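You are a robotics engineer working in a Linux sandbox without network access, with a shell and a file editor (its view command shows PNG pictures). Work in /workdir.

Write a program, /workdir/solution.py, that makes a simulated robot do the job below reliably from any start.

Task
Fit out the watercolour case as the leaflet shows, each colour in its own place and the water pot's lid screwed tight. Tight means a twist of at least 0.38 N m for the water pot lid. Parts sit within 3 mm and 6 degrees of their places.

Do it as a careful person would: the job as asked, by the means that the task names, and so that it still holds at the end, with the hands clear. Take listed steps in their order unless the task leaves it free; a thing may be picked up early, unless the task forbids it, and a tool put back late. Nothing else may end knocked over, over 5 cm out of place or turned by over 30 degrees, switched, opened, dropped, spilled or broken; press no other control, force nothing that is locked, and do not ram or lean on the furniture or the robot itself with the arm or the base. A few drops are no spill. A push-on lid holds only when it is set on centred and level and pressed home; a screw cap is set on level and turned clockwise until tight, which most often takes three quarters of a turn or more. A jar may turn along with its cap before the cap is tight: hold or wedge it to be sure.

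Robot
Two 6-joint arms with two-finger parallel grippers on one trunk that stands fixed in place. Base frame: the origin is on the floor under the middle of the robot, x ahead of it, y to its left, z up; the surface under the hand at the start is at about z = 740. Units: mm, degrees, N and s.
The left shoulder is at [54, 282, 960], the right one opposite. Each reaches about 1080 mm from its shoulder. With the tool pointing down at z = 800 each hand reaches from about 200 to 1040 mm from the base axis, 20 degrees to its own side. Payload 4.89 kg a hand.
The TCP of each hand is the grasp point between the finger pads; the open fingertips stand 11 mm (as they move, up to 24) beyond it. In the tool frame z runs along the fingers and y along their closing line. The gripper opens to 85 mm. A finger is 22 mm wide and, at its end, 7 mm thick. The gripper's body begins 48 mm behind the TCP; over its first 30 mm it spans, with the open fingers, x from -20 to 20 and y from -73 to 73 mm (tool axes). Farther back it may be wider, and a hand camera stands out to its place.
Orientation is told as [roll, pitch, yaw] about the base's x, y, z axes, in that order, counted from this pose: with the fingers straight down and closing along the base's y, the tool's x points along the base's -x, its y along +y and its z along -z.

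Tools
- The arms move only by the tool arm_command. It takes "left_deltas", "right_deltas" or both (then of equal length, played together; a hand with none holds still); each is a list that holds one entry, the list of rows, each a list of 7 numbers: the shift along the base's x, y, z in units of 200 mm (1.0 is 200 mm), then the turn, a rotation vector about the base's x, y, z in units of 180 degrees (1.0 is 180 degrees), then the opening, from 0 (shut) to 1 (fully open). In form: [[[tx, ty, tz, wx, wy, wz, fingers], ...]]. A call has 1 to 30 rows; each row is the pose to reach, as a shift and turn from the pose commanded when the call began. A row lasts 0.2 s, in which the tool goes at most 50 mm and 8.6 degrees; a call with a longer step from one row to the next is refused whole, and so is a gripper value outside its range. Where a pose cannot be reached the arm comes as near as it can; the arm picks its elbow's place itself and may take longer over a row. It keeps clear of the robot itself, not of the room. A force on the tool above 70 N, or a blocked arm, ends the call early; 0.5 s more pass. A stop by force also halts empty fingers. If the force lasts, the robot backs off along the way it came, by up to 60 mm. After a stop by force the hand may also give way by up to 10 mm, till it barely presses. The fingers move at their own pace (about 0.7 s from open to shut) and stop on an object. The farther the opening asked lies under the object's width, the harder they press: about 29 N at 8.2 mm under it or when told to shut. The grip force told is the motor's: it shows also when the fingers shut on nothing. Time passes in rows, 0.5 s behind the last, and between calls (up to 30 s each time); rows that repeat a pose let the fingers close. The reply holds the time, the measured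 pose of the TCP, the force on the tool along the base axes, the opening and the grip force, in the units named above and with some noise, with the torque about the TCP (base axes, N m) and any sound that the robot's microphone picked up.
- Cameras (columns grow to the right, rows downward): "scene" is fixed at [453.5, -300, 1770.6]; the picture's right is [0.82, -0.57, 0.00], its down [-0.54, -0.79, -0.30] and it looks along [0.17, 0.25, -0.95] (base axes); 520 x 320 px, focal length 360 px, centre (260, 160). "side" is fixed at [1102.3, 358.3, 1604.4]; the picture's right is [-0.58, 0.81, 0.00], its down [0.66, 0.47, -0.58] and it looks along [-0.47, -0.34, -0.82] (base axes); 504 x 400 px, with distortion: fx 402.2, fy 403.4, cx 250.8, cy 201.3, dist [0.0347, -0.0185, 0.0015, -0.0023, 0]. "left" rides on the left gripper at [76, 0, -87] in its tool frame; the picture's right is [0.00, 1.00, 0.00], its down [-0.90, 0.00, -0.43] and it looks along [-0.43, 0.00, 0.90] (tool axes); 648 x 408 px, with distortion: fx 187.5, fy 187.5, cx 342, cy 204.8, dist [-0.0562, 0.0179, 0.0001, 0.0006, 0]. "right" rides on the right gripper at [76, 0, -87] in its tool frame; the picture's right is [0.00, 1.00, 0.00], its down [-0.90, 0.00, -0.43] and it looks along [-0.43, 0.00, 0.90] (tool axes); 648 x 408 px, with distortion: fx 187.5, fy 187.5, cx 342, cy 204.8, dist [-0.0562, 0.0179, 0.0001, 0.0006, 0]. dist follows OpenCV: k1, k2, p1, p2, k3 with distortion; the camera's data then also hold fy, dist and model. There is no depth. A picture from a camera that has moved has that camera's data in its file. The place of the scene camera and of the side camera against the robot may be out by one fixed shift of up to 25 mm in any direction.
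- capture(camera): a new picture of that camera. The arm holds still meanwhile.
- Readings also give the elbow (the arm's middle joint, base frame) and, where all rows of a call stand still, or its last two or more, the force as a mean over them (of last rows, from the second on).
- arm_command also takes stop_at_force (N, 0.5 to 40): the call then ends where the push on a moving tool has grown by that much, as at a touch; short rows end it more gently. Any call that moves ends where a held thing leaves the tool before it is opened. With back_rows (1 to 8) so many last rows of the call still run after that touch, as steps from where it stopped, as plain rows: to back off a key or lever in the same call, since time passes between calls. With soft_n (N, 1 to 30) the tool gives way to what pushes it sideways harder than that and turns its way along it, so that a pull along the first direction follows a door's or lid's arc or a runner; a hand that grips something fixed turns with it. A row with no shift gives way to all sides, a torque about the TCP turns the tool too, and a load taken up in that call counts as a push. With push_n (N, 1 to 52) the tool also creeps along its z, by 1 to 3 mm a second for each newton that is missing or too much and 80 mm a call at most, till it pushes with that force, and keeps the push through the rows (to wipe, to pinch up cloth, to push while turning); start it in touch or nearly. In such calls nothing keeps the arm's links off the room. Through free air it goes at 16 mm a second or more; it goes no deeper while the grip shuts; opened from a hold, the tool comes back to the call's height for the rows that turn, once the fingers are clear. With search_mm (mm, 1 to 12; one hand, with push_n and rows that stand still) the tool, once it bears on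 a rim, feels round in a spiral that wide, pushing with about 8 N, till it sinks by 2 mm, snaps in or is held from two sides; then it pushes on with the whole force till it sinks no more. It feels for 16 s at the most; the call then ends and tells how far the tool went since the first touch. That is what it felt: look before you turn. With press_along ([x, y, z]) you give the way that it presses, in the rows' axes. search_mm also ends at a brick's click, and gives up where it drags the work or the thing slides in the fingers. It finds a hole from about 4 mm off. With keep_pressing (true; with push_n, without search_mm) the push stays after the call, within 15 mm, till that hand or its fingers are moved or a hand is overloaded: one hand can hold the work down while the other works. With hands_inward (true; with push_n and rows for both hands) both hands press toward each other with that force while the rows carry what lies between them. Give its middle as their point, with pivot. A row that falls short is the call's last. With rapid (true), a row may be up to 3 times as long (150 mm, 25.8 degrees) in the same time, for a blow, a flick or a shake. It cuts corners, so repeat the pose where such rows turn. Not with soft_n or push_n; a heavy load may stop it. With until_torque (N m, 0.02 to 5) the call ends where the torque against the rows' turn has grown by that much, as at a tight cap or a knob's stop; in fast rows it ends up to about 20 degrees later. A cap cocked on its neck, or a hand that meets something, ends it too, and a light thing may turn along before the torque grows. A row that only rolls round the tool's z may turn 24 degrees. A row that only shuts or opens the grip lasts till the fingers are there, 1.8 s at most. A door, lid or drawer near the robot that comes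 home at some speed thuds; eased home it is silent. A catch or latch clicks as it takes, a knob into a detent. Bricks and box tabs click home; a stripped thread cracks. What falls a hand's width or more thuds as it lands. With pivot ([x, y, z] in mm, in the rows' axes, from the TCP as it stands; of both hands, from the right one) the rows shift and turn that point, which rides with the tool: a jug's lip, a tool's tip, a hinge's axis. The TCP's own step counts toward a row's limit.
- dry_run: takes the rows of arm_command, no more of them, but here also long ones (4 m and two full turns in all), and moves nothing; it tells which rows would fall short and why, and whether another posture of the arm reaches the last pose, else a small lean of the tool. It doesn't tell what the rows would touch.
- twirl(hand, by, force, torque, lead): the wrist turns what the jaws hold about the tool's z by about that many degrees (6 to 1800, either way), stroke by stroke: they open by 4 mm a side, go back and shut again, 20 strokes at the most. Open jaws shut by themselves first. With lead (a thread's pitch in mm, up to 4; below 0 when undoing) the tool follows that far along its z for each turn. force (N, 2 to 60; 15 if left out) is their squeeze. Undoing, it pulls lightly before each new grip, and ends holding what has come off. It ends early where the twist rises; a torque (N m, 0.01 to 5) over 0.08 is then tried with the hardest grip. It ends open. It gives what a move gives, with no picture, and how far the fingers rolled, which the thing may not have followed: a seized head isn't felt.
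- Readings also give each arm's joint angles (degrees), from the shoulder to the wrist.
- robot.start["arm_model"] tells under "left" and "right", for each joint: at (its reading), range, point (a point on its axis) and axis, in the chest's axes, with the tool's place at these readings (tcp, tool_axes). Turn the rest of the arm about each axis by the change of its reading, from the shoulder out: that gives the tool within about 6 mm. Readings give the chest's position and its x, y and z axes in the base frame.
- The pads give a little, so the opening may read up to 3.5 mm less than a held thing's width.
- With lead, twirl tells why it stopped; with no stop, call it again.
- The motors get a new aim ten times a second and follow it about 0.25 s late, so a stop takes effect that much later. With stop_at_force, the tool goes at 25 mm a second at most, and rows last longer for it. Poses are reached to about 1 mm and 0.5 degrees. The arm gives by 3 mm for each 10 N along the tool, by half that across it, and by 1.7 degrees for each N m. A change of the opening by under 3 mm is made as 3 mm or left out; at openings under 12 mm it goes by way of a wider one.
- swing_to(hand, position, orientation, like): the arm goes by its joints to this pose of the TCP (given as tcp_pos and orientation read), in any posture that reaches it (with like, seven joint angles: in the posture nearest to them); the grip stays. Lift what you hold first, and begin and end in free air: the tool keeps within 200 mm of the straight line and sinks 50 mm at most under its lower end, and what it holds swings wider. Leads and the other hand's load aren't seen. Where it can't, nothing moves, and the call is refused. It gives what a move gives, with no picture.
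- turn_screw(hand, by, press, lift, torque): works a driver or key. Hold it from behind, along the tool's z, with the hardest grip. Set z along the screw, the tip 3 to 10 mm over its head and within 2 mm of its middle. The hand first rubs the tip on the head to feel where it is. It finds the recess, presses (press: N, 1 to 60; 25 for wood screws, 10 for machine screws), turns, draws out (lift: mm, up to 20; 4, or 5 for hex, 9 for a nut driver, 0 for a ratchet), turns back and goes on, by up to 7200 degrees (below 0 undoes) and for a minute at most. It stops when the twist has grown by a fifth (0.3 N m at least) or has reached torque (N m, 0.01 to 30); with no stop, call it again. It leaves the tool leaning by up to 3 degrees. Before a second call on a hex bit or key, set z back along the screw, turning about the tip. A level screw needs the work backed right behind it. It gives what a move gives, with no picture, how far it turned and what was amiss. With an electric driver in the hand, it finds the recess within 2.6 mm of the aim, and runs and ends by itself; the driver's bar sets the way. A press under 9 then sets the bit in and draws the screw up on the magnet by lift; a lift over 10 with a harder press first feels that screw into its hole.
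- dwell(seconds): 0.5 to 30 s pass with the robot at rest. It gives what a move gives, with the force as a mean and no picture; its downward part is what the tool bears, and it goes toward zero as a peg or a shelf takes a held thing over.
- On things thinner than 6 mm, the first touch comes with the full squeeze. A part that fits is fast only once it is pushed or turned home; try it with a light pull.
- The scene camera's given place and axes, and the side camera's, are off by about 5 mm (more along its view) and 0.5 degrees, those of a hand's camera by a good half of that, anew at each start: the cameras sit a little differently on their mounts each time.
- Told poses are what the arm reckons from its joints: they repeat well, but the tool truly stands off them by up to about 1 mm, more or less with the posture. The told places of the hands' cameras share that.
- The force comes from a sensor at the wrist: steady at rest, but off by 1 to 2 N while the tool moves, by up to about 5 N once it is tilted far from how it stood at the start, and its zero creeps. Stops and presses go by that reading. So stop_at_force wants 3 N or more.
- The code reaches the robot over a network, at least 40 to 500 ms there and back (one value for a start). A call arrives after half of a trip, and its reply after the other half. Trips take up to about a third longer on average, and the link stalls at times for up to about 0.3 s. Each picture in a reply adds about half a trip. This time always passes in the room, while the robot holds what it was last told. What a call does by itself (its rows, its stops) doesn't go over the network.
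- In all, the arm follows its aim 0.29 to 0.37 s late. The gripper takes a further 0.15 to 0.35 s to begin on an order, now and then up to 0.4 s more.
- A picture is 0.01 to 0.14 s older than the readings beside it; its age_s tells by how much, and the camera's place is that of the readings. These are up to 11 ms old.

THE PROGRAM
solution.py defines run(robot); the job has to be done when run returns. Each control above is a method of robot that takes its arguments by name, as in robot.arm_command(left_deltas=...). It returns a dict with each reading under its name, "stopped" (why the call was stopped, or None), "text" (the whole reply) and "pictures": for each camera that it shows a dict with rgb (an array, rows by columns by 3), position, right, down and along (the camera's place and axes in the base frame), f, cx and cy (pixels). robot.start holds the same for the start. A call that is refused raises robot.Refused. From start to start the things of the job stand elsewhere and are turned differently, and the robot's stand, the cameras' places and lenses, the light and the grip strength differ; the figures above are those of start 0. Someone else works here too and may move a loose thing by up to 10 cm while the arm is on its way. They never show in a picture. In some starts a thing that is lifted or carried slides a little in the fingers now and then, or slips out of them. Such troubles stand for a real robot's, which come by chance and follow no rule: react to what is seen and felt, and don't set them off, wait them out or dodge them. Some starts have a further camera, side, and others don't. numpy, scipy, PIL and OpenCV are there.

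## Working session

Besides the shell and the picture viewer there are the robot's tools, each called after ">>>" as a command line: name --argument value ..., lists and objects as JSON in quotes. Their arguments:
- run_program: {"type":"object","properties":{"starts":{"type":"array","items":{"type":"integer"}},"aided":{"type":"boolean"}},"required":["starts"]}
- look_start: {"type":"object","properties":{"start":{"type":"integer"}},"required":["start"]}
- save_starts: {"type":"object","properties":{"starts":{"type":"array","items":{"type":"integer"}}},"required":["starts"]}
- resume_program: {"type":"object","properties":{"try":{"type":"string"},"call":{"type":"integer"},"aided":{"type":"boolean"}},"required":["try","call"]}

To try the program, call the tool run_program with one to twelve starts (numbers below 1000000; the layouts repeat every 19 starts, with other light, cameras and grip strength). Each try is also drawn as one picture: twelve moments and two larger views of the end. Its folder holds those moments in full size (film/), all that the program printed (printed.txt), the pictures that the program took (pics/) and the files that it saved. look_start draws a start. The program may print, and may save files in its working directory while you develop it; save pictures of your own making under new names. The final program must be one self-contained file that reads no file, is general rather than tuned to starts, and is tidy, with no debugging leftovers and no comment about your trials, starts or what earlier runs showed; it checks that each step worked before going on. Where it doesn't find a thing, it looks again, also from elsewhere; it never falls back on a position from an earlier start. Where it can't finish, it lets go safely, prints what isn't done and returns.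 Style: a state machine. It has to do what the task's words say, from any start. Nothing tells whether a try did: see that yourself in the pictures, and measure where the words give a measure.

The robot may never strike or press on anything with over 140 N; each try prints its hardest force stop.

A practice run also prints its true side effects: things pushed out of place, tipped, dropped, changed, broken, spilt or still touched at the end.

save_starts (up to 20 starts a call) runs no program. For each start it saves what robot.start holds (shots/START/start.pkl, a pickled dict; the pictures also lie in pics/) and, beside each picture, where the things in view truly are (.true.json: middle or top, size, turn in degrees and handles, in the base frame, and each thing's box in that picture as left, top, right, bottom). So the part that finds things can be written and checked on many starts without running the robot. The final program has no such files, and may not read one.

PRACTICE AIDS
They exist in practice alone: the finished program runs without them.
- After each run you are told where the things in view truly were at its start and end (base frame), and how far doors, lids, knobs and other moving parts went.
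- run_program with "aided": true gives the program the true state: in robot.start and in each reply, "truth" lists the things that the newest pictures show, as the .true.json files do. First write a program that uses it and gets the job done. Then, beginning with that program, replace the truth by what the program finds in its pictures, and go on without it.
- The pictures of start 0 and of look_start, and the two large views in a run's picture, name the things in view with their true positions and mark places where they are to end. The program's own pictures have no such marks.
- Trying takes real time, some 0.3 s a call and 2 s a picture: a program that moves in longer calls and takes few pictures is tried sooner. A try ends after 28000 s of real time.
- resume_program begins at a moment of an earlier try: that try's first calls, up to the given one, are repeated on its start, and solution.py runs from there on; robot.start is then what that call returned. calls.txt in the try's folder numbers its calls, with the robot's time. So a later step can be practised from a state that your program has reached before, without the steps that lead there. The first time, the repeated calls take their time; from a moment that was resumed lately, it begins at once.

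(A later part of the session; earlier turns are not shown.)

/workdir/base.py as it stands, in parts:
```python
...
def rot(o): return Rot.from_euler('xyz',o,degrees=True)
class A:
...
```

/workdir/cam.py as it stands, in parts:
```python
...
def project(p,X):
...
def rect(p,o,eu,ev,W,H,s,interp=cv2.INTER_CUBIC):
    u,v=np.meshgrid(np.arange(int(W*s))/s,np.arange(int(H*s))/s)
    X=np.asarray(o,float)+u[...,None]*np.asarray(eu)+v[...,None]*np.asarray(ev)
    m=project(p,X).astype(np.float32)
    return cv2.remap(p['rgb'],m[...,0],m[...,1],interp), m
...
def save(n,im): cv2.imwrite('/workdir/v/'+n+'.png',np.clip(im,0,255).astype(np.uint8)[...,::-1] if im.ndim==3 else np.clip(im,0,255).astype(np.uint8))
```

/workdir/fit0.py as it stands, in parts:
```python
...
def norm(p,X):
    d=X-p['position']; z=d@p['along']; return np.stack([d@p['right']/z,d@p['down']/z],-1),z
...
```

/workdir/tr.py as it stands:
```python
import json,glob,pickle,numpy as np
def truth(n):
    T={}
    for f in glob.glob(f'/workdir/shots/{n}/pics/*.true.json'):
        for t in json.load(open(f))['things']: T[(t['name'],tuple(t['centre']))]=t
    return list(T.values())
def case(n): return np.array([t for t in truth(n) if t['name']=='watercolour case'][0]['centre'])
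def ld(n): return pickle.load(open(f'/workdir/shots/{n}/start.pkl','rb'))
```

```bash
cd /workdir; head -62 runs/009_start0/printed.txt | cut -c1-200 | sed 's/right/R/; s/ None//'; python -c "
from cam import *; import pickle
P=pickle.load(open('runs/009_start0/P.pkl','rb')); print([p['hand'] for p in P])
def f(p): return cv2.resize(p['rgb'][100:330,220:460] if p['hand']!='side' else p['rgb'][20:250,0:240],None,fx=2,fy=2,interpolation=cv2.INTER_CUBIC)
save('a',np.vstack([np.hstack([f(P[i]) for i in r]) for r in ((0,2,3,4),(5,6,7,9))]))
"
```

```text
R [ 811.2 -173.9  857.5] err [-0.8 -0.8 -4.7] [ 0.1 -0.1 -0.2] F [0.2, 0.8, -0.5] T [-0.1, 0.03, 0.01] w 40.7 27.6 167.3
R [ 811.3 -174.6  889.9] err [-0.1  0.   0.4] [ 0.  -0.1  0.1] F [0.0, 0.6, -0.8] T [-0.09, 0.01, -0.01] w 40.7 27.8 170.9
R [ 811.3 -174.6  889.9] err [0.6 0.6 0.8] [-0.1  0.2  0.1] F [0.0, 1.1, -0.6] T [-0.14, 0.01, 0.0] w 40.7 27.4 175.0
left [650 100 950] err [-0.5  0.7 -0.2] [ 0.2 -0.1 -0. ] F [1.7, -0.3, -2.2] T [-0.11, -0.22, 0.01] w 56.2 0.1 178.6
left [ 713.4 -128.9  900. ] err [-0.9  1.  -0.1] [ 0.3 -0.  -0.1] F [1.1, -0.4, -2.4] T [-0.11, -0.27, 0.03] w 56.2 0.2 180.7
left [ 758.6 -150.   866.7] err [-0.1  1.1  0.3] [ 0.3 -0.   0. ] F [0.6, -0.1, -1.5] T [-0.11, -0.21, 0.04] w 56.2 0.0 182.0
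left [ 795.5 -167.2  847.7] err [-0.   0.5 -0.8] [ 0.3 -0.  -0.1] F [0.8, -0.4, -1.1] T [-0.06, -0.12, 0.05] w 56.2 0.0 185.2
left [ 795.5 -167.2  847.7] err [-0.3  0.3 -0.8] [ 0.2 -0.1 -0.1] F [-0.4, -2.3, -1.5] T [-0.08, -0.19, 0.04] w 37.1 29.2 187.0
R [ 811.3 -174.6  889.9] err [0.9 0.7 0.4] [0.  0.1 0. ] F [0.1, 1.0, -0.6] T [-0.11, 0.03, 0.0] w 50.8 0.1 189.1
R [ 811.3 -174.6  892.4] err [ 0.1  2.5 -0.6] [ -0.6  -0.1 -15.9] F [0.3, 0.6, -0.2] T [-0.08, 0.03, -0.01] w 50.8 0.1 190.8
R [ 811.3 -174.6  892.4] err [ 0.6  2.  -0.3] [ -0.8  -0.2 -16. ] F [-0.7, -1.2, 0.1] T [-0.22, 0.04, -0.01] w 40.3 28.8 193.0
R [ 811.3 -174.6  892.4] err [ 0.6  2.2 -0.4] [ -0.6  -0.  -16.1] F [-0.1, -1.6, -0.1] T [-0.38, 0.0, 0.04] w 40.3 28.5 194.8
   L [1.5, 3.1, -1.7] [-0.03, -0.12, -0.05] 37.1 28.8
R [ 811.3 -174.6  892.4] err [ 0.4  2.2 -0.7] [ -0.8   0.1 -16.3] F [1.5, -1.7, -0.3] T [-0.3, 0.02, 0.04] w 40.3 28.7 196.5
   L [-0.6, 2.5, -2.0] [0.01, -0.31, -0.04] 37.1 29.2
R [ 811.3 -174.6  892.4] err [ 0.5  2.1 -0.8] [ -0.4   0.4 -15.8] F [2.5, 0.4, -0.2] T [-0.36, 0.01, 0.03] w 40.3 28.5 198.2
   L [-1.3, 0.1, -1.9] [0.11, -0.3, 0.02] 37.1 28.8
R [ 811.3 -174.6  892.4] err [-0.2  2.5 -0.7] [ -0.3   0.4 -16.2] F [0.3, 0.5, -0.5] T [-0.06, 0.05, -0.01] w 50.4 0.0 199.7
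R [ 811.3 -174.6  892.4] err [-0.1  2.4 -0.4] [ -0.5  -0.  -16. ] F [0.3, 0.5, -0.4] T [-0.06, 0.04, -0.01] w 50.4 0.0 202.8
R [ 811.3 -174.6  892.4] err [ 0.6  1.9 -0.2] [ -0.7  -0.  -16.1] F [-1.0, -1.6, 0.1] T [-0.18, 0.0, 0.0] w 40.7 28.5 205.0
R [ 811.3 -174.6  892.4] err [ 0.4  1.7 -0.3] [ -0.6   0.1 -15.8] F [-0.2, -0.7, -0.2] T [-0.33, 0.02, 0.03] w 40.7 28.5 206.7
   L [1.2, 1.4, -1.8] [0.07, -0.19, 0.01] 37.1 28.6
R [ 811.3 -174.6  892.4] err [ 0.2  2.3 -0.5] [ -0.6   0.2 -15.9] F [1.9, -1.5, -0.1] T [-0.27, 0.06, 0.04] w 40.7 29.4 208.4
   L [-0.4, 1.4, -2.2] [0.01, -0.35, 0.03] 37.1 29.3
R [ 811.3 -174.6  892.4] err [ 0.5  2.2 -0.6] [ -0.4   0.3 -16.3] F [2.7, -0.2, -0.2] T [-0.2, -0.07, 0.05] w 40.7 28.6 210.2
   L [-1.6, 0.2, -1.9] [-0.02, -0.28, 0.04] 37.1 29.1
R [ 811.3 -174.6  892.4] err [ 0.1  2.4 -0.6] [ -0.4   0.3 -15.8] F [0.3, 0.7, -0.2] T [-0.09, 0.04, -0.01] w 50.0 0.1 211.7
R [ 811.3 -174.6  892.4] err [ 0.2  2.4 -0.4] [ -0.7  -0.1 -16. ] F [0.2, 0.6, -0.4] T [-0.07, 0.02, 0.0] w 50.0 0.0 214.8
R [ 811.3 -174.6  892.4] err [ 0.3  1.4 -0. ] [ -0.7  -0.  -16. ] F [0.4, -1.6, -0.1] T [-0.3, -0.09, 0.01] w 40.3 29.0 217.2
R [ 811.3 -174.6  892.4] err [ 0.4  2.3 -0.2] [ -0.8  -0.2 -16.1] F [1.0, -2.7, 0.2] T [-0.36, 0.04, 0.03] w 40.3 28.3 218.9
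   L [0.3, 2.4, -2.0] [0.07, -0.24, 0.1] 37.1 28.5
R [ 811.3 -174.6  892.4] err [ 0.4  1.9 -0.3] [ -0.8   0.3 -15.8] F [1.5, -0.9, -0.3] T [-0.35, 0.02, 0.03] w 40.3 28.6 220.7
   L [-0.7, 0.7, -1.6] [0.16, -0.25, 0.06] 37.1 28.5
R [ 811.3 -174.6  892.4] err [ 0.8  2.6 -0.6] [ -0.7   0.4 -16.1] F [2.8, -1.6, -0.1] T [-0.3, 0.03, 0.04] w 40.3 28.8 222.4
   L [-1.6, 1.1, -1.2] [0.12, -0.22, 0.11] 37.1 28.6
R [ 811.3 -174.6  892.4] err [-0.1  2.8 -0.6] [ -0.    0.6 -16.1] F [0.6, 0.6, -0.3] T [-0.08, 0.09, -0.01] w 50.4 0.0 223.9
R [ 811.3 -174.6  892.4] err [-0.1  2.8 -0.5] [ -0.4   0.  -16. ] F [0.1, 0.4, -0.3] T [-0.04, 0.03, 0.02] w 50.4 0.0 227.1
R [ 811.3 -174.6  892.4] err [ 0.2  1.6 -0. ] [ -0.7  -0.  -16.1] F [0.0, -1.5, 0.1] T [-0.14, 0.06, 0.0] w 40.7 28.8 229.2
R [ 811.3 -174.6  892.4] err [ 0.1  2.1 -0.2] [ -0.7   0.1 -15.9] F [0.7, -2.1, 0.2] T [-0.24, -0.02, 0.03] w 40.7 29.4 230.9
   L [0.0, 2.4, -2.3] [-0.08, -0.23, 0.07] 37.1 28.9
R [ 811.3 -174.6  892.4] err [ 0.1  2.4 -0.4] [ -0.4   0.2 -16.2] F [1.3, -0.1, -0.6] T [-0.27, 0.05, 0.03] w 40.7 28.8 232.7
   L [-0.6, 0.8, -1.9] [0.01, -0.29, 0.04] 37.1 29.0
R [ 811.3 -174.6  892.4] err [ 0.4  2.5 -0.4] [ -0.2   0.2 -16.1] F [3.0, -0.3, -0.5] T [-0.12, 0.01, 0.04] w 40.7 28.9 234.4
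   L [-1.4, 0.6, -2.0] [-0.09, -0.26, -0.04] 37.1 28.4
R [ 811.3 -174.6  892.4] err [ 0.5  2.4 -0.5] [ -0.    0.6 -16.1] F [0.4, 0.6, -0.4] T [-0.07, 0.07, -0.01] w 50.0 0.1 235.9
R [ 811.3 -174.6  892.4] err [ 0.5  2.5 -0.5] [ -0.4   0.  -16.1] F [0.3, 0.8, -0.2] T [-0.1, 0.05, 0.0] w 50.0 0.2 239.0
R [ 811.3 -174.6  892.4] err [ 0.2  1.7 -0. ] [ -0.7  -0.1 -16.1] F [1.6, -1.3, 0.0] T [-0.17, 0.02, -0.01] w 40.3 28.7 241.2
R [ 811.3 -174.6  892.4] err [ 0.3  1.8 -0.2] [ -0.8  -0.1 -16.2] F [1.9, -1.5, -0.7] T [-0.24, -0.08, 0.04] w 40.3 28.5 242.9
   L [-0.5, 1.7, -1.3] [0.01, -0.09, 0.04] 37.1 28.5
R [ 811.3 -174.6  892.4] err [ 0.2  1.6 -0.3] [ -0.6   0.2 -16.3] F [2.7, -1.6, -0.2] T [-0.32, 0.01, 0.04] w 40.3 29.1 244.7
   L [-1.7, 1.8, -2.1] [0.07, -0.3, 0.02] 37.1 28.7
R [ 811.3 -174.6  892.4] err [ 0.5  1.8 -0.7] [ -0.5   0.3 -15.9] F [3.0, -1.7, 0.0] T [-0.21, -0.1, 0.03] w 40.3 28.5 246.4
   L [-1.7, 1.6, -1.8] [0.0, -0.19, 0.05] 37.1 28.3
R [ 811.3 -174.6  892.4] err [ 0.1  2.5 -1.2] [ -0.1   0.4 -16. ] F [0.2, 1.0, -0.6] T [-0.13, 0.02, 0.0] w 50.4 0.1 247.9
R [ 811.3 -174.6  892.4] err [ 0.   2.6 -0.4] [ -0.5  -0.1 -16. ] F [0.1, 0.8, -0.3] T [-0.09, 0.03, -0.01] w 50.4 0.1 251.0
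R [ 811.3 -174.6  892.4] err [ 0.1  2.5 -0.1] [ -0.8  -0.2 -15.9] F [0.3, -1.9, 0.2] T [-0.14, -0.02, 0.01] w 40.3 28.5 252.8
R [ 811.3 -174.6  892.4] err [ 0.4  2.5 -0.4] [ -0.8   0.2 -16.2] F [1.4, -1.9, 0.3] T [-0.26, -0.02, 0.03] w 40.3 28.5 254.5
   L [0.0, 2.0, -1.0] [0.04, -0.06, 0.06] 37.1 29.0
R [ 811.3 -174.6  892.4] err [ 0.5  2.4 -0.5] [ -0.7   0.2 -16. ] F [1.1, 0.2, 0.1] T [-0.36, 0.07, 0.05] w 40.3 28.5 256.2
   L [0.3, 0.5, -1.8] [0.12, -0.28, -0.03] 37.1 29.0
R [ 811.3 -174.6  892.4] err [ 0.7  2.2 -0.3] [ -0.3   0.4 -16. ] F [2.5, 0.3, -0.2] T [-0.24, -0.04, 0.04] w 40.7 28.7 257.9
   L [-1.5, -0.1, -1.3] [0.08, -0.2, 0.03] 37.1 27.9
['right', 'right', 'left', 'left', 'left', 'left', 'side', 'right', 'right', 'left']
```

View /workdir/v/a.png

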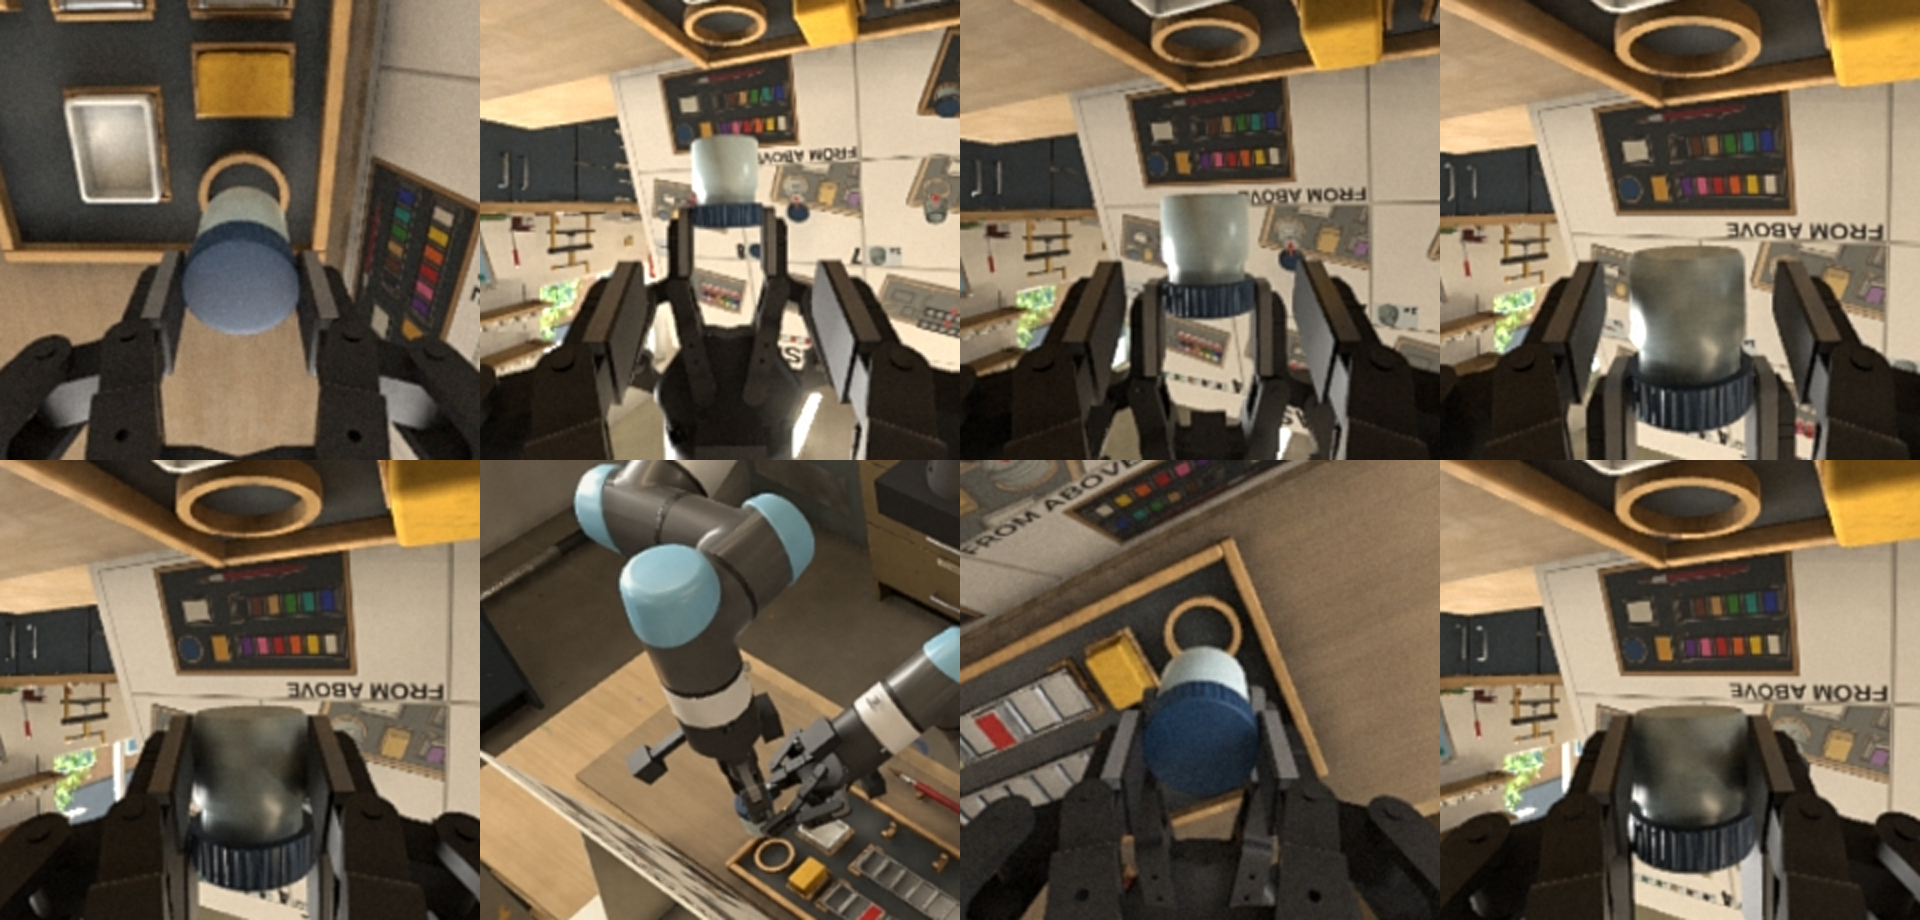

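```bash
cd /workdir
python -c "
from tr import *
for t in truth(0):
    if 'teal' in t['name'] or 'case' in t['name']: print(t)
from cam import *; import pickle
P=pickle.load(open('runs/009_start0/P.pkl','rb')); p=P[2]; print({k:v for k,v in p.items() if k!='rgb'})
import fit0
from scipy.spatial.transform import Rotation as Rot
e=Rot.from_euler('z',-25,degrees=True).apply([0,1,0])
im=rect(p,np.array([811.3,-174.6,889.9+130])-e*100,e,[0,0,-1],200,180,5)[0].copy()
im=np.clip((im/255.)**.5*255,0,255).astype(np.uint8)
for y in range(-100,100,10):
  for z in range(-130,50,10): cv2.circle(im,((y+100)*5,(z+130)*5),2,(255,0,0) if y%50==0 and z%50==0 else (0,255,0),-1)
save('a',im)
"; ls -la --time-style=full-iso runs/009_start0 | head -12
```

```text
{'name': 'watercolour case', 'centre': [765.0, -60.0, 760.0], 'size': [306.0, 184.0, 22.0], 'yaw': -90.0, 'tilt': 0, 'foot_top_z': [749.0, 771.0], 'box': [72, 150, 268, 242]}
{'name': 'teal paint pan', 'centre': [570.0, 194.0, 749.0], 'size': [19.0, 30.0, 14.0], 'yaw': 118.0, 'tilt': 90, 'foot_top_z': [740.0, 759.0], 'box': [291, 74, 313, 89]}
{'position': array([612.4, -81.3, 867.5]), 'right': array([0.4228, 0.9062, 0.0039]), 'down': array([-0.0068, -0.0012,  1.    ]), 'along': array([ 0.9062, -0.4229,  0.0056]), 'f': 187.5, 'cx': 342.0, 'cy': 204.8, 'fy': 187.5, 'dist': array([-0.0562,  0.0179,  0.0001,  0.0006,  0.    ]), 'model': 'radial', 'age_s': 0.129, 'tcp': [712.5, -127.9, 899.9], 'ori': [0.6, -64.9, -25.6], 'hand': 'left', 'tag': '', 'w': 56.2}
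total 9156
drwxr-xr-x  4 agent agent    4096 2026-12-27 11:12:42.819593893 +0000 .
drwxr-xr-x 10 agent agent    4096 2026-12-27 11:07:46.503607200 +0000 ..
-rw-r--r--  1 agent agent 7748830 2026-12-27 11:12:04.755595603 +0000 P.pkl
-rw-r--r--  1 agent agent    4357 1970-01-01 00:00:00.000000000 +0000 calls.txt
drwxr-xr-x  2 agent agent    4096 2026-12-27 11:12:42.807593894 +0000 film
-rw-r--r--  1 agent agent 1582727 1970-01-01 00:00:00.000000000 +0000 film.png
drwxr-xr-x  2 agent agent    4096 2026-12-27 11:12:04.739162650 +0000 pics
-rw-r--r--  1 agent agent   11303 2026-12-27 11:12:01.743844921 +0000 printed.txt
-rw-r--r--  1 agent agent    3185 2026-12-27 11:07:46.508414025 +0000 solution.py
```

View /workdir/v/a.png

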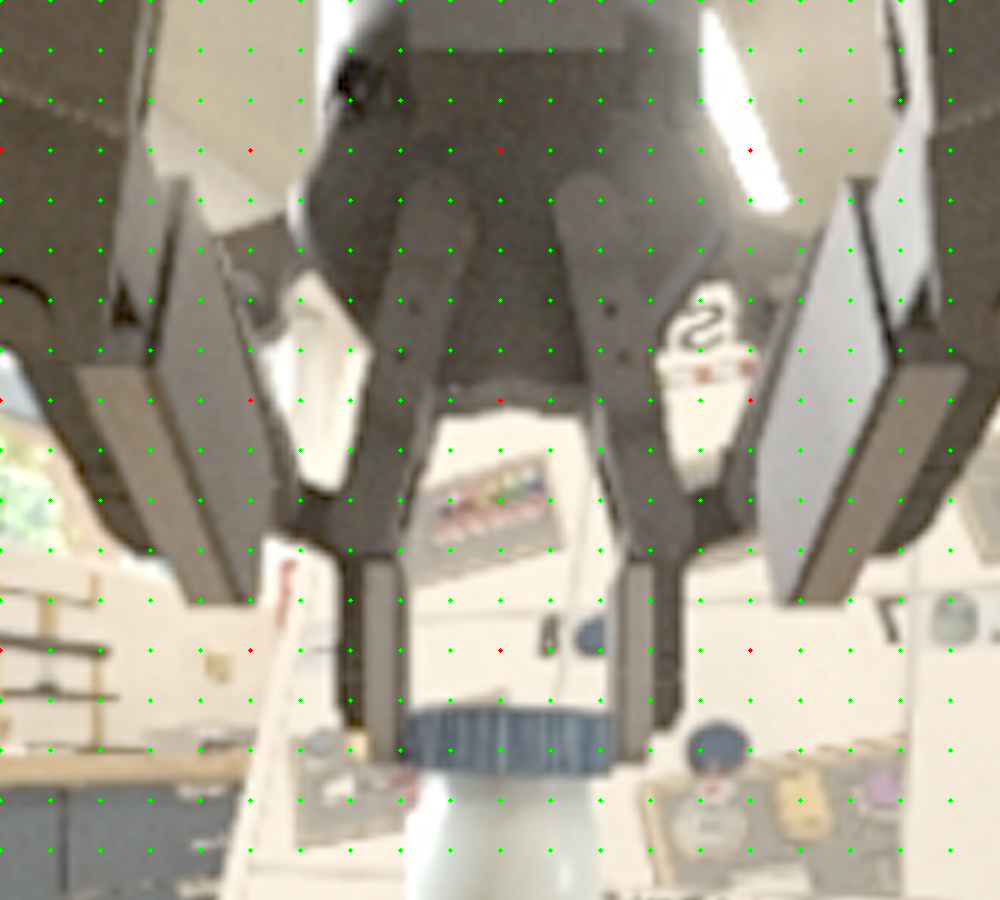

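```bash
mkdir -p /workdir/src; cd /workdir; cat > collect.py <<'EOF'
def run(robot):
    a=A(robot)
    T=robot.start['truth']; 
    C=[np.array(t['centre'][:2]) for t in T if t['name']=='watercolour case'][0]
    base={'left':np.array([60,420.]),'right':np.array([60,-420.])}
    out=[]
    def go(h,p,o):
        p0,r0=a.cmd[h]; y0=a.yaw[h]; t0=a.tilt[h]
        n=int(max(1,np.ceil(np.linalg.norm(p-p0)/45),np.ceil((abs(o[0]-y0)+np.linalg.norm(o[1]-t0))/8)))
        poses=[(p0+(p-p0)*k/n,Rot.from_rotvec(t0+(o[1]-t0)*k/n,degrees=True)*rot([0,0,y0+(o[0]-y0)*k/n])) for k in range(1,n+1)]
        poses.append(poses[-1])
        for i in range(0,len(poses),19):
            p0,r0=a.cmd[h]; ch=poses[i:i+19]
            rows=[[float(x) for x in (*((q-p0)/200),*((r*r0.inv()).as_rotvec(degrees=True)/180),1.0)] for q,r in ch]
            L=robot.arm_command(**{h+'_deltas':[rows]}); a.cmd[h]=ch[-1]; a.last=L
        m=np.array(L[h+'_tcp_pos']); a.yaw[h],a.tilt[h]=o
        if np.linalg.norm(m-p)>3 or L['stopped']:
            print('short',h,p,m,L['stopped']); a.cmd[h]=(m,rot(L[h+'_orientation']))
    def look(h,c,yaw,tag,tilt=(0,0,0)):
        tilt=np.array(tilt,float); r=Rot.from_rotvec(tilt,degrees=True)*rot([0,0,yaw]); p=np.array(c,float)-r.apply([-76,0,87])
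        W=p+r.apply([0,0,242]); d=W[:2]-base[h]; mx=np.hypot(95+np.sqrt(805**2-(W[2]-960)**2),134)
        if np.linalg.norm(d)>mx: p[:2]-=d*(1-mx/np.linalg.norm(d))
        go(h,p,(yaw,tilt)); c=robot.capture(camera=h); q=c['pictures'][h]
        q.update(tcp=a.last[h+'_tcp_pos'],ori=a.last[h+'_orientation'],hand=h,tag=tag,truth=c.get('truth')); out.append(q)
    a.yaw={'left':0,'right':0}; a.tilt={'left':np.zeros(3),'right':np.zeros(3)}
    Z=np.zeros(3)
    for h,s in(('left',1),('right',-1)):
        o='left' if h=='right' else 'right'
        go(o,np.array([480,-s*520,1050.]),(0,Z))
        look(h,(560,s*150,1150),0,'over')
        look(h,(C[0]-50,C[1]+s*20,950),0,'cal')
        look(h,(C[0]-20,C[1]+s*60,950),-s*100,'cal')
        look(h,(C[0]-20,C[1]-s*20,950),s*70,'cal')
        look(h,(C[0]-130,C[1]+s*40,930),-s*20,'cal',(0,-25,0))
        look(h,(C[0]-40,C[1]+s*140,950),0,'cal',(-s*25,0,0))
        for x,y in((-130,200),(-130,330),(-130,460),(-10,460),(-10,330),(-10,200)):
            look(h,(C[0]+x,C[1]+s*y,960),0,'survey')
        for x,y in((30,400),(-220,400),(-220,230)):
            look(h,(C[0]+x,C[1]+s*y,950),-s*90,'cross')
        if h=='left':
            pans={t['name']:t for q in out for t in (q['truth'] or []) if 'paint pan' in t['name']}
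            odd=sorted(pans.values(),key=lambda t:-t['tilt'])[:1]+[pans[k] for k in pans if 'white' in k]
            for t in odd:
                x,y=t['centre'][:2]; z=940 if x>C[0]+40 else 900
                look(h,(x-60,y,z),0,'close '+t['name']); look(h,(x-10,y+70,z),-60,'close '+t['name']); look(h,(x-10,y-70,z),60,'close '+t['name'])
            go(h,a.cmd[h][0]+[0,0,100],(0,Z))
    pickle.dump(dict(P=out,start=robot.start),open('P.pkl','wb'))
EOF
cat base.py collect.py > solution.py
```

```text
(no output)
```

>>> run_program --starts '[1,14,17,3]' --aided true

```text
start 1: the program ran to its end; ended at 118 s after 77 calls; force stops 0; side effects: none; picture: runs/010_start1/film.png
truly, at the start (base frame, mm): watercolour case middle [715.0, -160.0, 760.0], turned -90.0 degrees; pan rail middle [580.0, -445.0, 753.0], turned -90.0 degrees; white paint pan middle [771.0, 43.0, 756.0], turned 163.0 degrees; yellow paint pan middle [716.0, 123.0, 756.0], turned -72.0 degrees; orange paint pan middle [521.0, 174.0, 749.0], turned 11.0 degrees; red paint pan middle [545.0, 30.0, 756.0], turned -44.0 degrees; pink paint pan middle [564.0, -46.0, 756.0], turned 3.0 degrees; purple paint pan middle [690.0, 214.0, 756.0], turned 161.0 degrees; pan rail middle [650.0, -445.0, 753.0], turned -90.0 degrees; blue paint pan middle [576.0, 315.0, 747.0], turned -69.0 degrees; teal paint pan middle [635.0, 305.0, 747.0], turned -94.0 degrees; green paint pan middle [756.0, 319.0, 747.0], turned 78.0 degrees; beige paint pan middle [606.0, 86.0, 756.0], turned 142.0 degrees; brown paint pan middle [607.0, 164.0, 756.0], turned -20.0 degrees; black paint pan middle [673.0, 67.0, 756.0], turned 116.0 degrees; china mixing dish middle [674.0, -588.0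, 756.0], turned -16.0 degrees
truly, at the end (base frame, mm): watercolour case middle [715.0, -160.0, 760.0], turned -90.0 degrees; pan rail middle [580.0, -445.0, 753.0], turned -90.0 degrees; white paint pan middle [771.0, 43.0, 756.0], turned 163.0 degrees; yellow paint pan middle [716.0, 123.0, 756.0], turned -72.0 degrees; orange paint pan middle [521.0, 174.0, 749.0], turned 11.0 degrees; red paint pan middle [545.0, 30.0, 756.0], turned -44.0 degrees; pink paint pan middle [564.0, -46.0, 756.0], turned 3.0 degrees; purple paint pan middle [690.0, 214.0, 756.0], turned 161.0 degrees; pan rail middle [650.0, -445.0, 753.0], turned -90.0 degrees; blue paint pan middle [576.0, 315.0, 747.0], turned -69.0 degrees; teal paint pan middle [635.0, 305.0, 747.0], turned -94.0 degrees; green paint pan middle [756.0, 319.0, 747.0], turned 78.0 degrees; beige paint pan middle [606.0, 86.0, 756.0], turned 142.0 degrees; brown paint pan middle [607.0, 164.0, 756.0], turned -20.0 degrees; black paint pan middle [673.0, 67.0, 756.0], turned 116.0 degrees; china mixing dish middle [674.0, -588.0, 756.0], turned -16.0 degrees

start 14: the program ran to its end; ended at 127 s after 77 calls; force stops 0; side effects: none; picture: runs/010_start14/film.png
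truly, at the start (base frame, mm): watercolour case middle [815.0, -10.0, 760.0], turned -90.0 degrees; pan rail middle [679.0, -354.0, 753.0], turned -94.0 degrees; white paint pan middle [723.0, 201.0, 756.0], turned -77.0 degrees; yellow paint pan middle [687.0, 313.0, 756.0], turned -147.0 degrees; orange paint pan middle [787.0, 384.0, 756.0], turned 100.0 degrees; red paint pan middle [613.0, 339.0, 747.0], turned 11.0 degrees; pink paint pan middle [767.0, 496.0, 747.0], turned 124.0 degrees; purple paint pan middle [865.0, 377.0, 756.0], turned 42.0 degrees; pan rail middle [750.0, -295.0, 753.0], turned -90.0 degrees; blue paint pan middle [810.0, 237.0, 756.0], turned 21.0 degrees; teal paint pan middle [818.0, 440.0, 747.0], turned 147.0 degrees; green paint pan middle [676.0, 142.0, 756.0], turned 139.0 degrees; beige paint pan middle [819.0, 291.0, 756.0], turned 118.0 degrees; brown paint pan middle [724.0, 410.0, 756.0], turned -147.0 degrees; black paint pan middle [626.0, 240.0, 751.0], turned 102.0 degrees; china mixing dish middle [894.0, -399.0, 756.0], turned -1.0 degrees
truly, at the end (base frame, mm): watercolour case middle [815.0, -10.0, 760.0], turned -90.0 degrees; pan rail middle [679.0, -354.0, 753.0], turned -94.0 degrees; white paint pan middle [723.0, 201.0, 756.0], turned -77.0 degrees; yellow paint pan middle [687.0, 313.0, 756.0], turned -147.0 degrees; orange paint pan middle [787.0, 384.0, 756.0], turned 100.0 degrees; red paint pan middle [613.0, 339.0, 747.0], turned 11.0 degrees; pink paint pan middle [767.0, 496.0, 747.0], turned 124.0 degrees; purple paint pan middle [865.0, 377.0, 756.0], turned 42.0 degrees; pan rail middle [750.0, -295.0, 753.0], turned -90.0 degrees; blue paint pan middle [810.0, 237.0, 756.0], turned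 21.0 degrees; teal paint pan middle [818.0, 440.0, 747.0], turned 147.0 degrees; green paint pan middle [676.0, 142.0, 756.0], turned 139.0 degrees; beige paint pan middle [819.0, 291.0, 756.0], turned 118.0 degrees; brown paint pan middle [724.0, 410.0, 756.0], turned -147.0 degrees; black paint pan middle [626.0, 240.0, 751.0], turned 102.0 degrees; china mixing dish middle [894.0, -399.0, 756.0], turned -1.0 degrees

start 17: the program ran to its end; ended at 132 s after 77 calls; force stops 0; side effects: none; picture: runs/010_start17/film.png
truly, at the start (base frame, mm): watercolour case middle [715.0, -10.0, 760.0], turned -90.0 degrees; pan rail middle [580.0, -295.0, 753.0], turned -90.0 degrees; white paint pan middle [520.0, 289.0, 747.0], turned 178.0 degrees; yellow paint pan middle [618.0, 405.0, 756.0], turned -127.0 degrees; orange paint pan middle [792.0, 356.0, 756.0], turned -87.0 degrees; red paint pan middle [625.0, 253.0, 756.0], turned -54.0 degrees; pink paint pan middle [672.0, 413.0, 756.0], turned -124.0 degrees; purple paint pan middle [786.0, 408.0, 756.0], turned 98.0 degrees; pan rail middle [650.0, -295.0, 753.0], turned -90.0 degrees; blue paint pan middle [647.0, 484.0, 747.0], turned -46.0 degrees; teal paint pan middle [731.0, 262.0, 756.0], turned -150.0 degrees; green paint pan middle [742.0, 179.0, 756.0], turned -39.0 degrees; beige paint pan middle [742.0, 377.0, 756.0], turned 0.0 degrees; brown paint pan middle [574.0, 261.0, 756.0], turned 113.0 degrees; black paint pan middle [619.0, 319.0, 756.0], turned -15.0 degrees; china mixing dish middle [774.0, -439.0, 756.0], turned -26.0 degrees
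truly, at the end (base frame, mm): watercolour case middle [715.0, -10.0, 760.0], turned -90.0 degrees; pan rail middle [580.0, -295.0, 753.0], turned -90.0 degrees; white paint pan middle [520.0, 289.0, 747.0], turned 178.0 degrees; yellow paint pan middle [618.0, 405.0, 756.0], turned -127.0 degrees; orange paint pan middle [792.0, 356.0, 756.0], turned -87.0 degrees; red paint pan middle [625.0, 253.0, 756.0], turned -54.0 degrees; pink paint pan middle [672.0, 413.0, 756.0], turned -124.0 degrees; purple paint pan middle [786.0, 408.0, 756.0], turned 98.0 degrees; pan rail middle [650.0, -295.0, 753.0], turned -90.0 degrees; blue paint pan middle [647.0, 484.0, 747.0], turned -46.0 degrees; teal paint pan middle [731.0, 262.0, 756.0], turned -150.0 degrees; green paint pan middle [742.0, 179.0, 756.0], turned -39.0 degrees; beige paint pan middle [742.0, 377.0, 756.0], turned 0.0 degrees; brown paint pan middle [574.0, 261.0, 756.0], turned 113.0 degrees; black paint pan middle [619.0, 319.0, 756.0], turned -15.0 degrees; china mixing dish middle [774.0, -439.0, 756.0], turned -26.0 degrees

start 3: the program ran to its end; ended at 121 s after 77 calls; force stops 0; side effects: none; picture: runs/010_start3/film.png
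truly, at the start (base frame, mm): watercolour case middle [715.0, 40.0, 760.0], turned -90.0 degrees; pan rail middle [769.0, -318.0, 753.0], turned -5.0 degrees; white paint pan middle [563.0, 455.0, 756.0], turned -105.0 degrees; yellow paint pan middle [674.0, 359.0, 756.0], turned -149.0 degrees; orange paint pan middle [714.0, 226.0, 756.0], turned 18.0 degrees; red paint pan middle [547.0, 187.0, 756.0], turned 54.0 degrees; pink paint pan middle [693.0, 543.0, 747.0], turned 124.0 degrees; purple paint pan middle [792.0, 297.0, 756.0], turned 131.0 degrees; pan rail middle [650.0, -245.0, 753.0], turned -90.0 degrees; blue paint pan middle [792.0, 249.0, 756.0], turned 84.0 degrees; teal paint pan middle [590.0, 385.0, 756.0], turned -94.0 degrees; green paint pan middle [792.0, 372.0, 756.0], turned 171.0 degrees; beige paint pan middle [522.0, 343.0, 751.0], turned -33.0 degrees; brown paint pan middle [745.0, 479.0, 752.0], turned 121.0 degrees; black paint pan middle [734.0, 294.0, 756.0], turned -141.0 degrees; china mixing dish middle [734.0, -394.0, 756.0], turned 128.0 degrees
truly, at the end (base frame, mm): watercolour case middle [715.0, 40.0, 760.0], turned -90.0 degrees; pan rail middle [769.0, -318.0, 753.0], turned -5.0 degrees; white paint pan middle [563.0, 455.0, 756.0], turned -105.0 degrees; yellow paint pan middle [674.0, 359.0, 756.0], turned -149.0 degrees; orange paint pan middle [714.0, 226.0, 756.0], turned 18.0 degrees; red paint pan middle [547.0, 187.0, 756.0], turned 54.0 degrees; pink paint pan middle [693.0, 543.0, 747.0], turned 124.0 degrees; purple paint pan middle [792.0, 297.0, 756.0], turned 131.0 degrees; pan rail middle [650.0, -245.0, 753.0], turned -90.0 degrees; blue paint pan middle [792.0, 249.0, 756.0], turned 84.0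 degrees; teal paint pan middle [590.0, 385.0, 756.0], turned -94.0 degrees; green paint pan middle [792.0, 372.0, 756.0], turned 171.0 degrees; beige paint pan middle [522.0, 343.0, 751.0], turned -33.0 degrees; brown paint pan middle [745.0, 479.0, 752.0], turned 121.0 degrees; black paint pan middle [734.0, 294.0, 756.0], turned -141.0 degrees; china mixing dish middle [734.0, -394.0, 756.0], turned 128.0 degrees
```

```bash
cd /workdir; ls runs; cat runs/01[0-3]*/printed.txt
```

```text
002_start0
003_start0
004_start0
005_start0
006_start0
007_start0
008_start0
009_start0
010_start1
010_start14
010_start17
010_start3
```

```bash
cd /workdir; cat > mos.py <<'EOF'
from cam import *; import pickle,glob
def data(n): return pickle.load(open(sorted(glob.glob(f'/workdir/runs/01[012]_start{n}/P.pkl'))[0],'rb'))
def grid(ims,c):
    h=max(i.shape[0] for i in ims); w=max(i.shape[1] for i in ims)
    ims=[np.pad(i,((0,h-i.shape[0]),(0,w-i.shape[1]),(0,0))) for i in ims]
    ims+= [ims[0]*0]*(-len(ims)%c)
    return np.vstack([np.hstack(ims[i:i+c]) for i in range(0,len(ims),c)])
EOF
python -c "
from mos import *
P=data(1)['P']; print([(i,p['tag'][:12]) for i,p in enumerate(P)])
save('a',grid([P[i]['rgb'][:250] for i in (0,1,2,4,7,10,12,14,15,21,28,31,33,34,26)],3))
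ims=[]
for n in (1,14,17,3):
  for p in data(n)['P']:
    if p['tag'].startswith('close'):
        t=[t for t in p['truth'] if t['name']==p['tag'][6:]][0]; u,v=project(p,t['centre']).astype(int)
        ims.append(cv2.resize(p['rgb'][v-30:v+30,u-30:u+30],None,fx=4,fy=4,interpolation=cv2.INTER_CUBIC))
save('b',grid(ims,6))
"
```

```text
[(0, 'over'), (1, 'cal'), (2, 'cal'), (3, 'cal'), (4, 'cal'), (5, 'cal'), (6, 'survey'), (7, 'survey'), (8, 'survey'), (9, 'survey'), (10, 'survey'), (11, 'survey'), (12, 'cross'), (13, 'cross'), (14, 'cross'), (15, 'close teal p'), (16, 'close teal p'), (17, 'close teal p'), (18, 'close white '), (19, 'close white '), (20, 'close white '), (21, 'over'), (22, 'cal'), (23, 'cal'), (24, 'cal'), (25, 'cal'), (26, 'cal'), (27, 'survey'), (28, 'survey'), (29, 'survey'), (30, 'survey'), (31, 'survey'), (32, 'survey'), (33, 'cross'), (34, 'cross'), (35, 'cross')]
```

View /workdir/v/a.png

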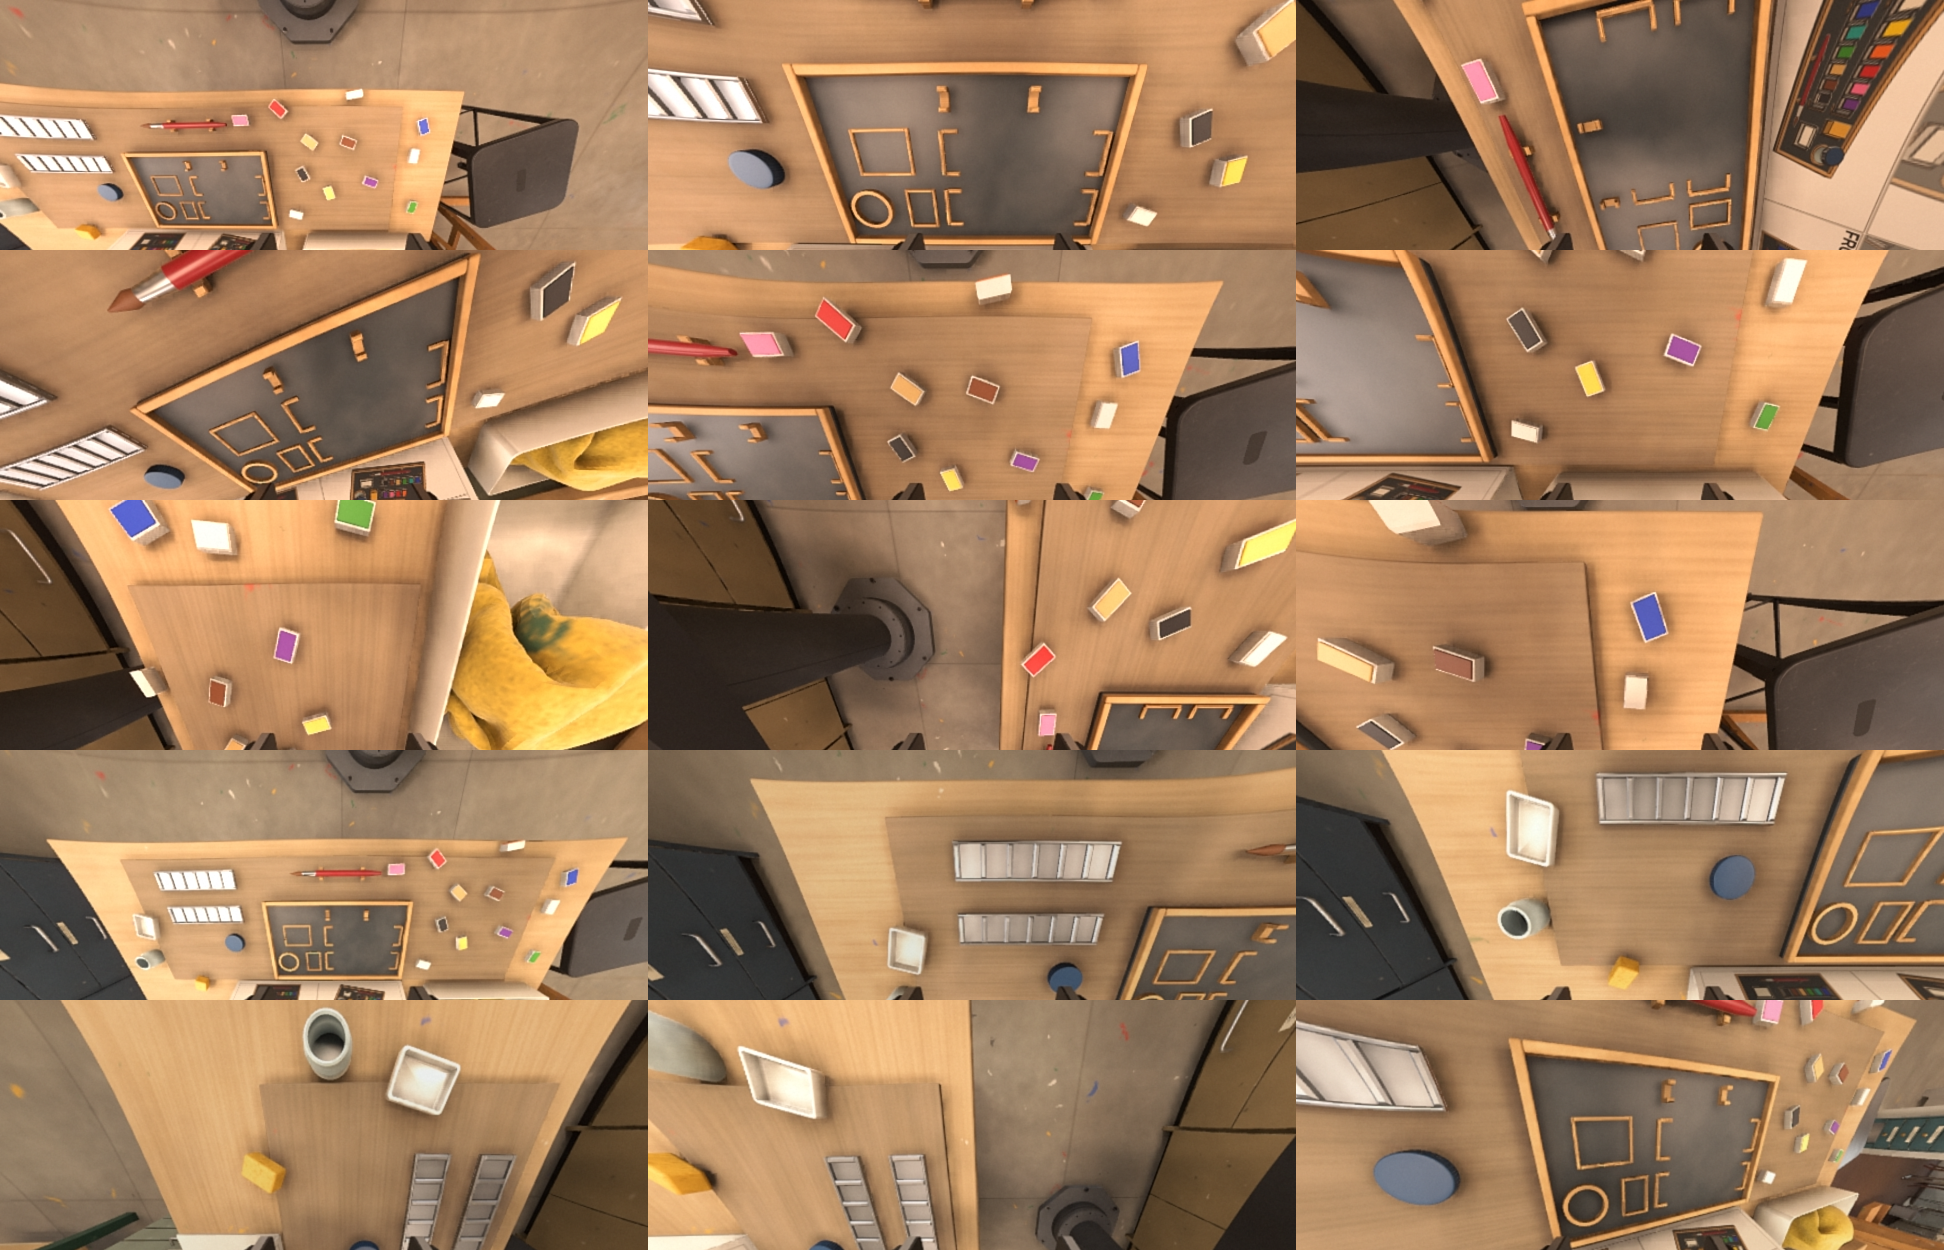

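View /workdir/v/b.png

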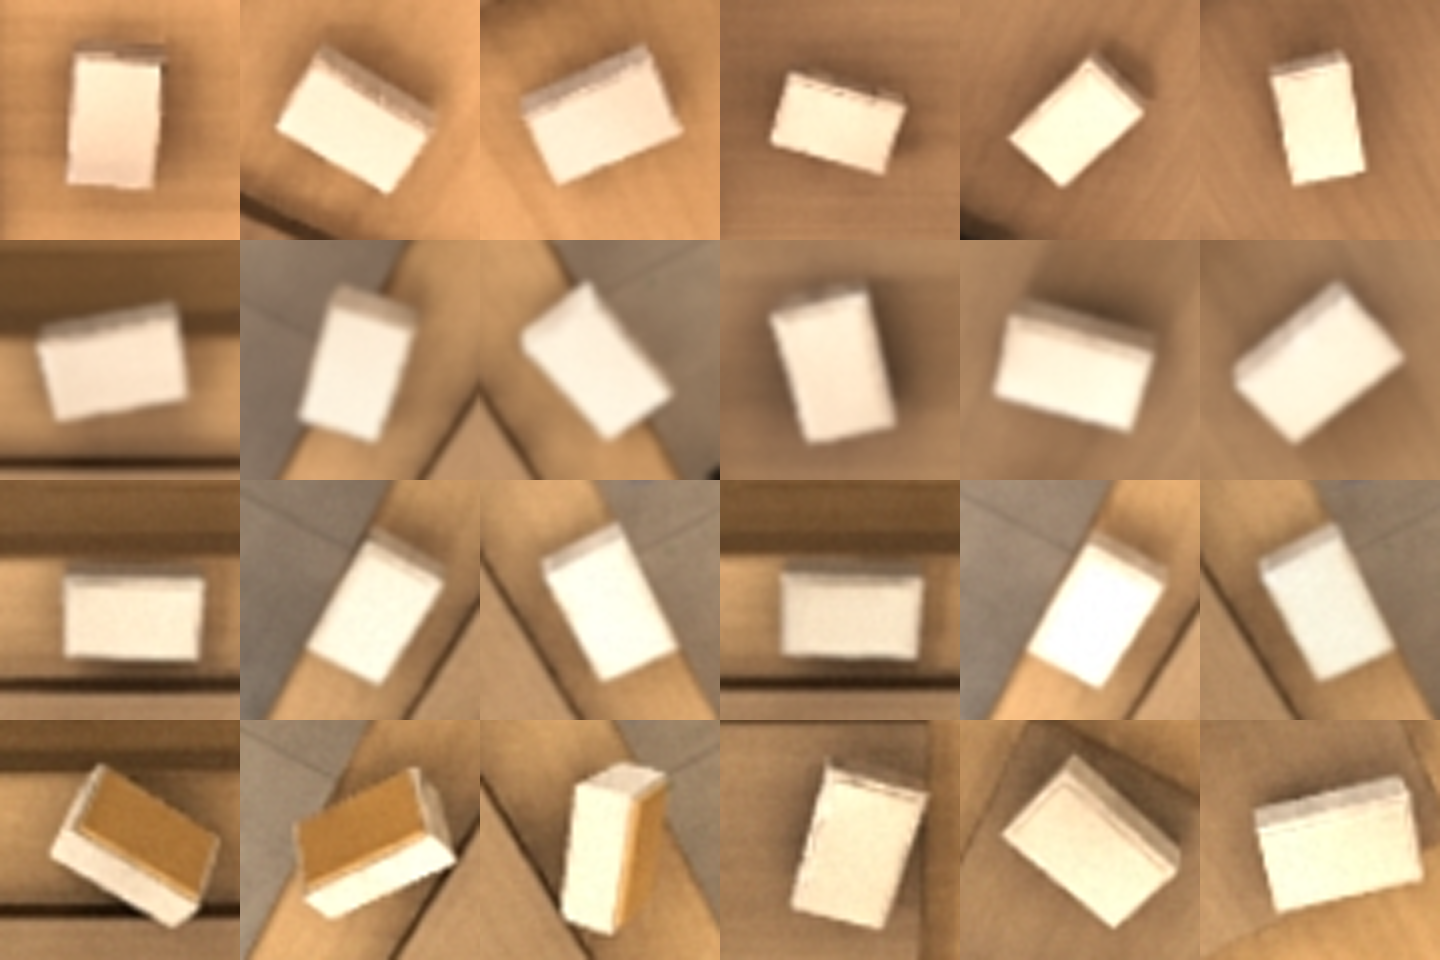

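```bash
cd /workdir; python - <<'EOF'
s=open('collect.py').read()
s=s.replace("""        for x,y in((30,400),(-220,400),(-220,230)):
            look(h,(C[0]+x,C[1]+s*y,950),-s*90,'cross')
""","")
s=s.replace("((-130,200),(-130,330),(-130,460),(-10,460),(-10,330),(-10,200))","((-150,190),(-150,320),(-150,450),(-20,450),(-20,320),(-20,190))")
s=s.replace("""[:1]+[pans[k] for k in pans if 'white' in k]
""","""[:2]
""")
s=s.replace("""            go(h,a.cmd[h][0]+[0,0,100],(0,Z))
""","""            for t in pans.values():
                if t['tilt']>170 or ('white' in t['name'] and t['tilt']<10):
                    c=np.array(t['centre']); yaw=(t['yaw']+45)%90-45
                    if c[0]>C[0]-30 or np.linalg.norm(c[:2]-base[h])>900: continue
                    e=rot([0,0,yaw]).apply([1,0,0]); tilt=-45*rot([0,0,yaw]).apply([0,1,0])
                    look(h,c-e*45+[0,0,130],yaw,'pre '+t['name'],tilt); look(h,c-e*45+[0,0,58],yaw,'macro '+t['name'],tilt); go(h,a.cmd[h][0]+[0,0,80],(yaw,tilt))
            go(h,a.cmd[h][0]+[0,0,100],(0,Z))
""")
open('collect.py','w').write(s)
EOF
cat base.py collect.py > solution.py
```

```text
(no output)
```

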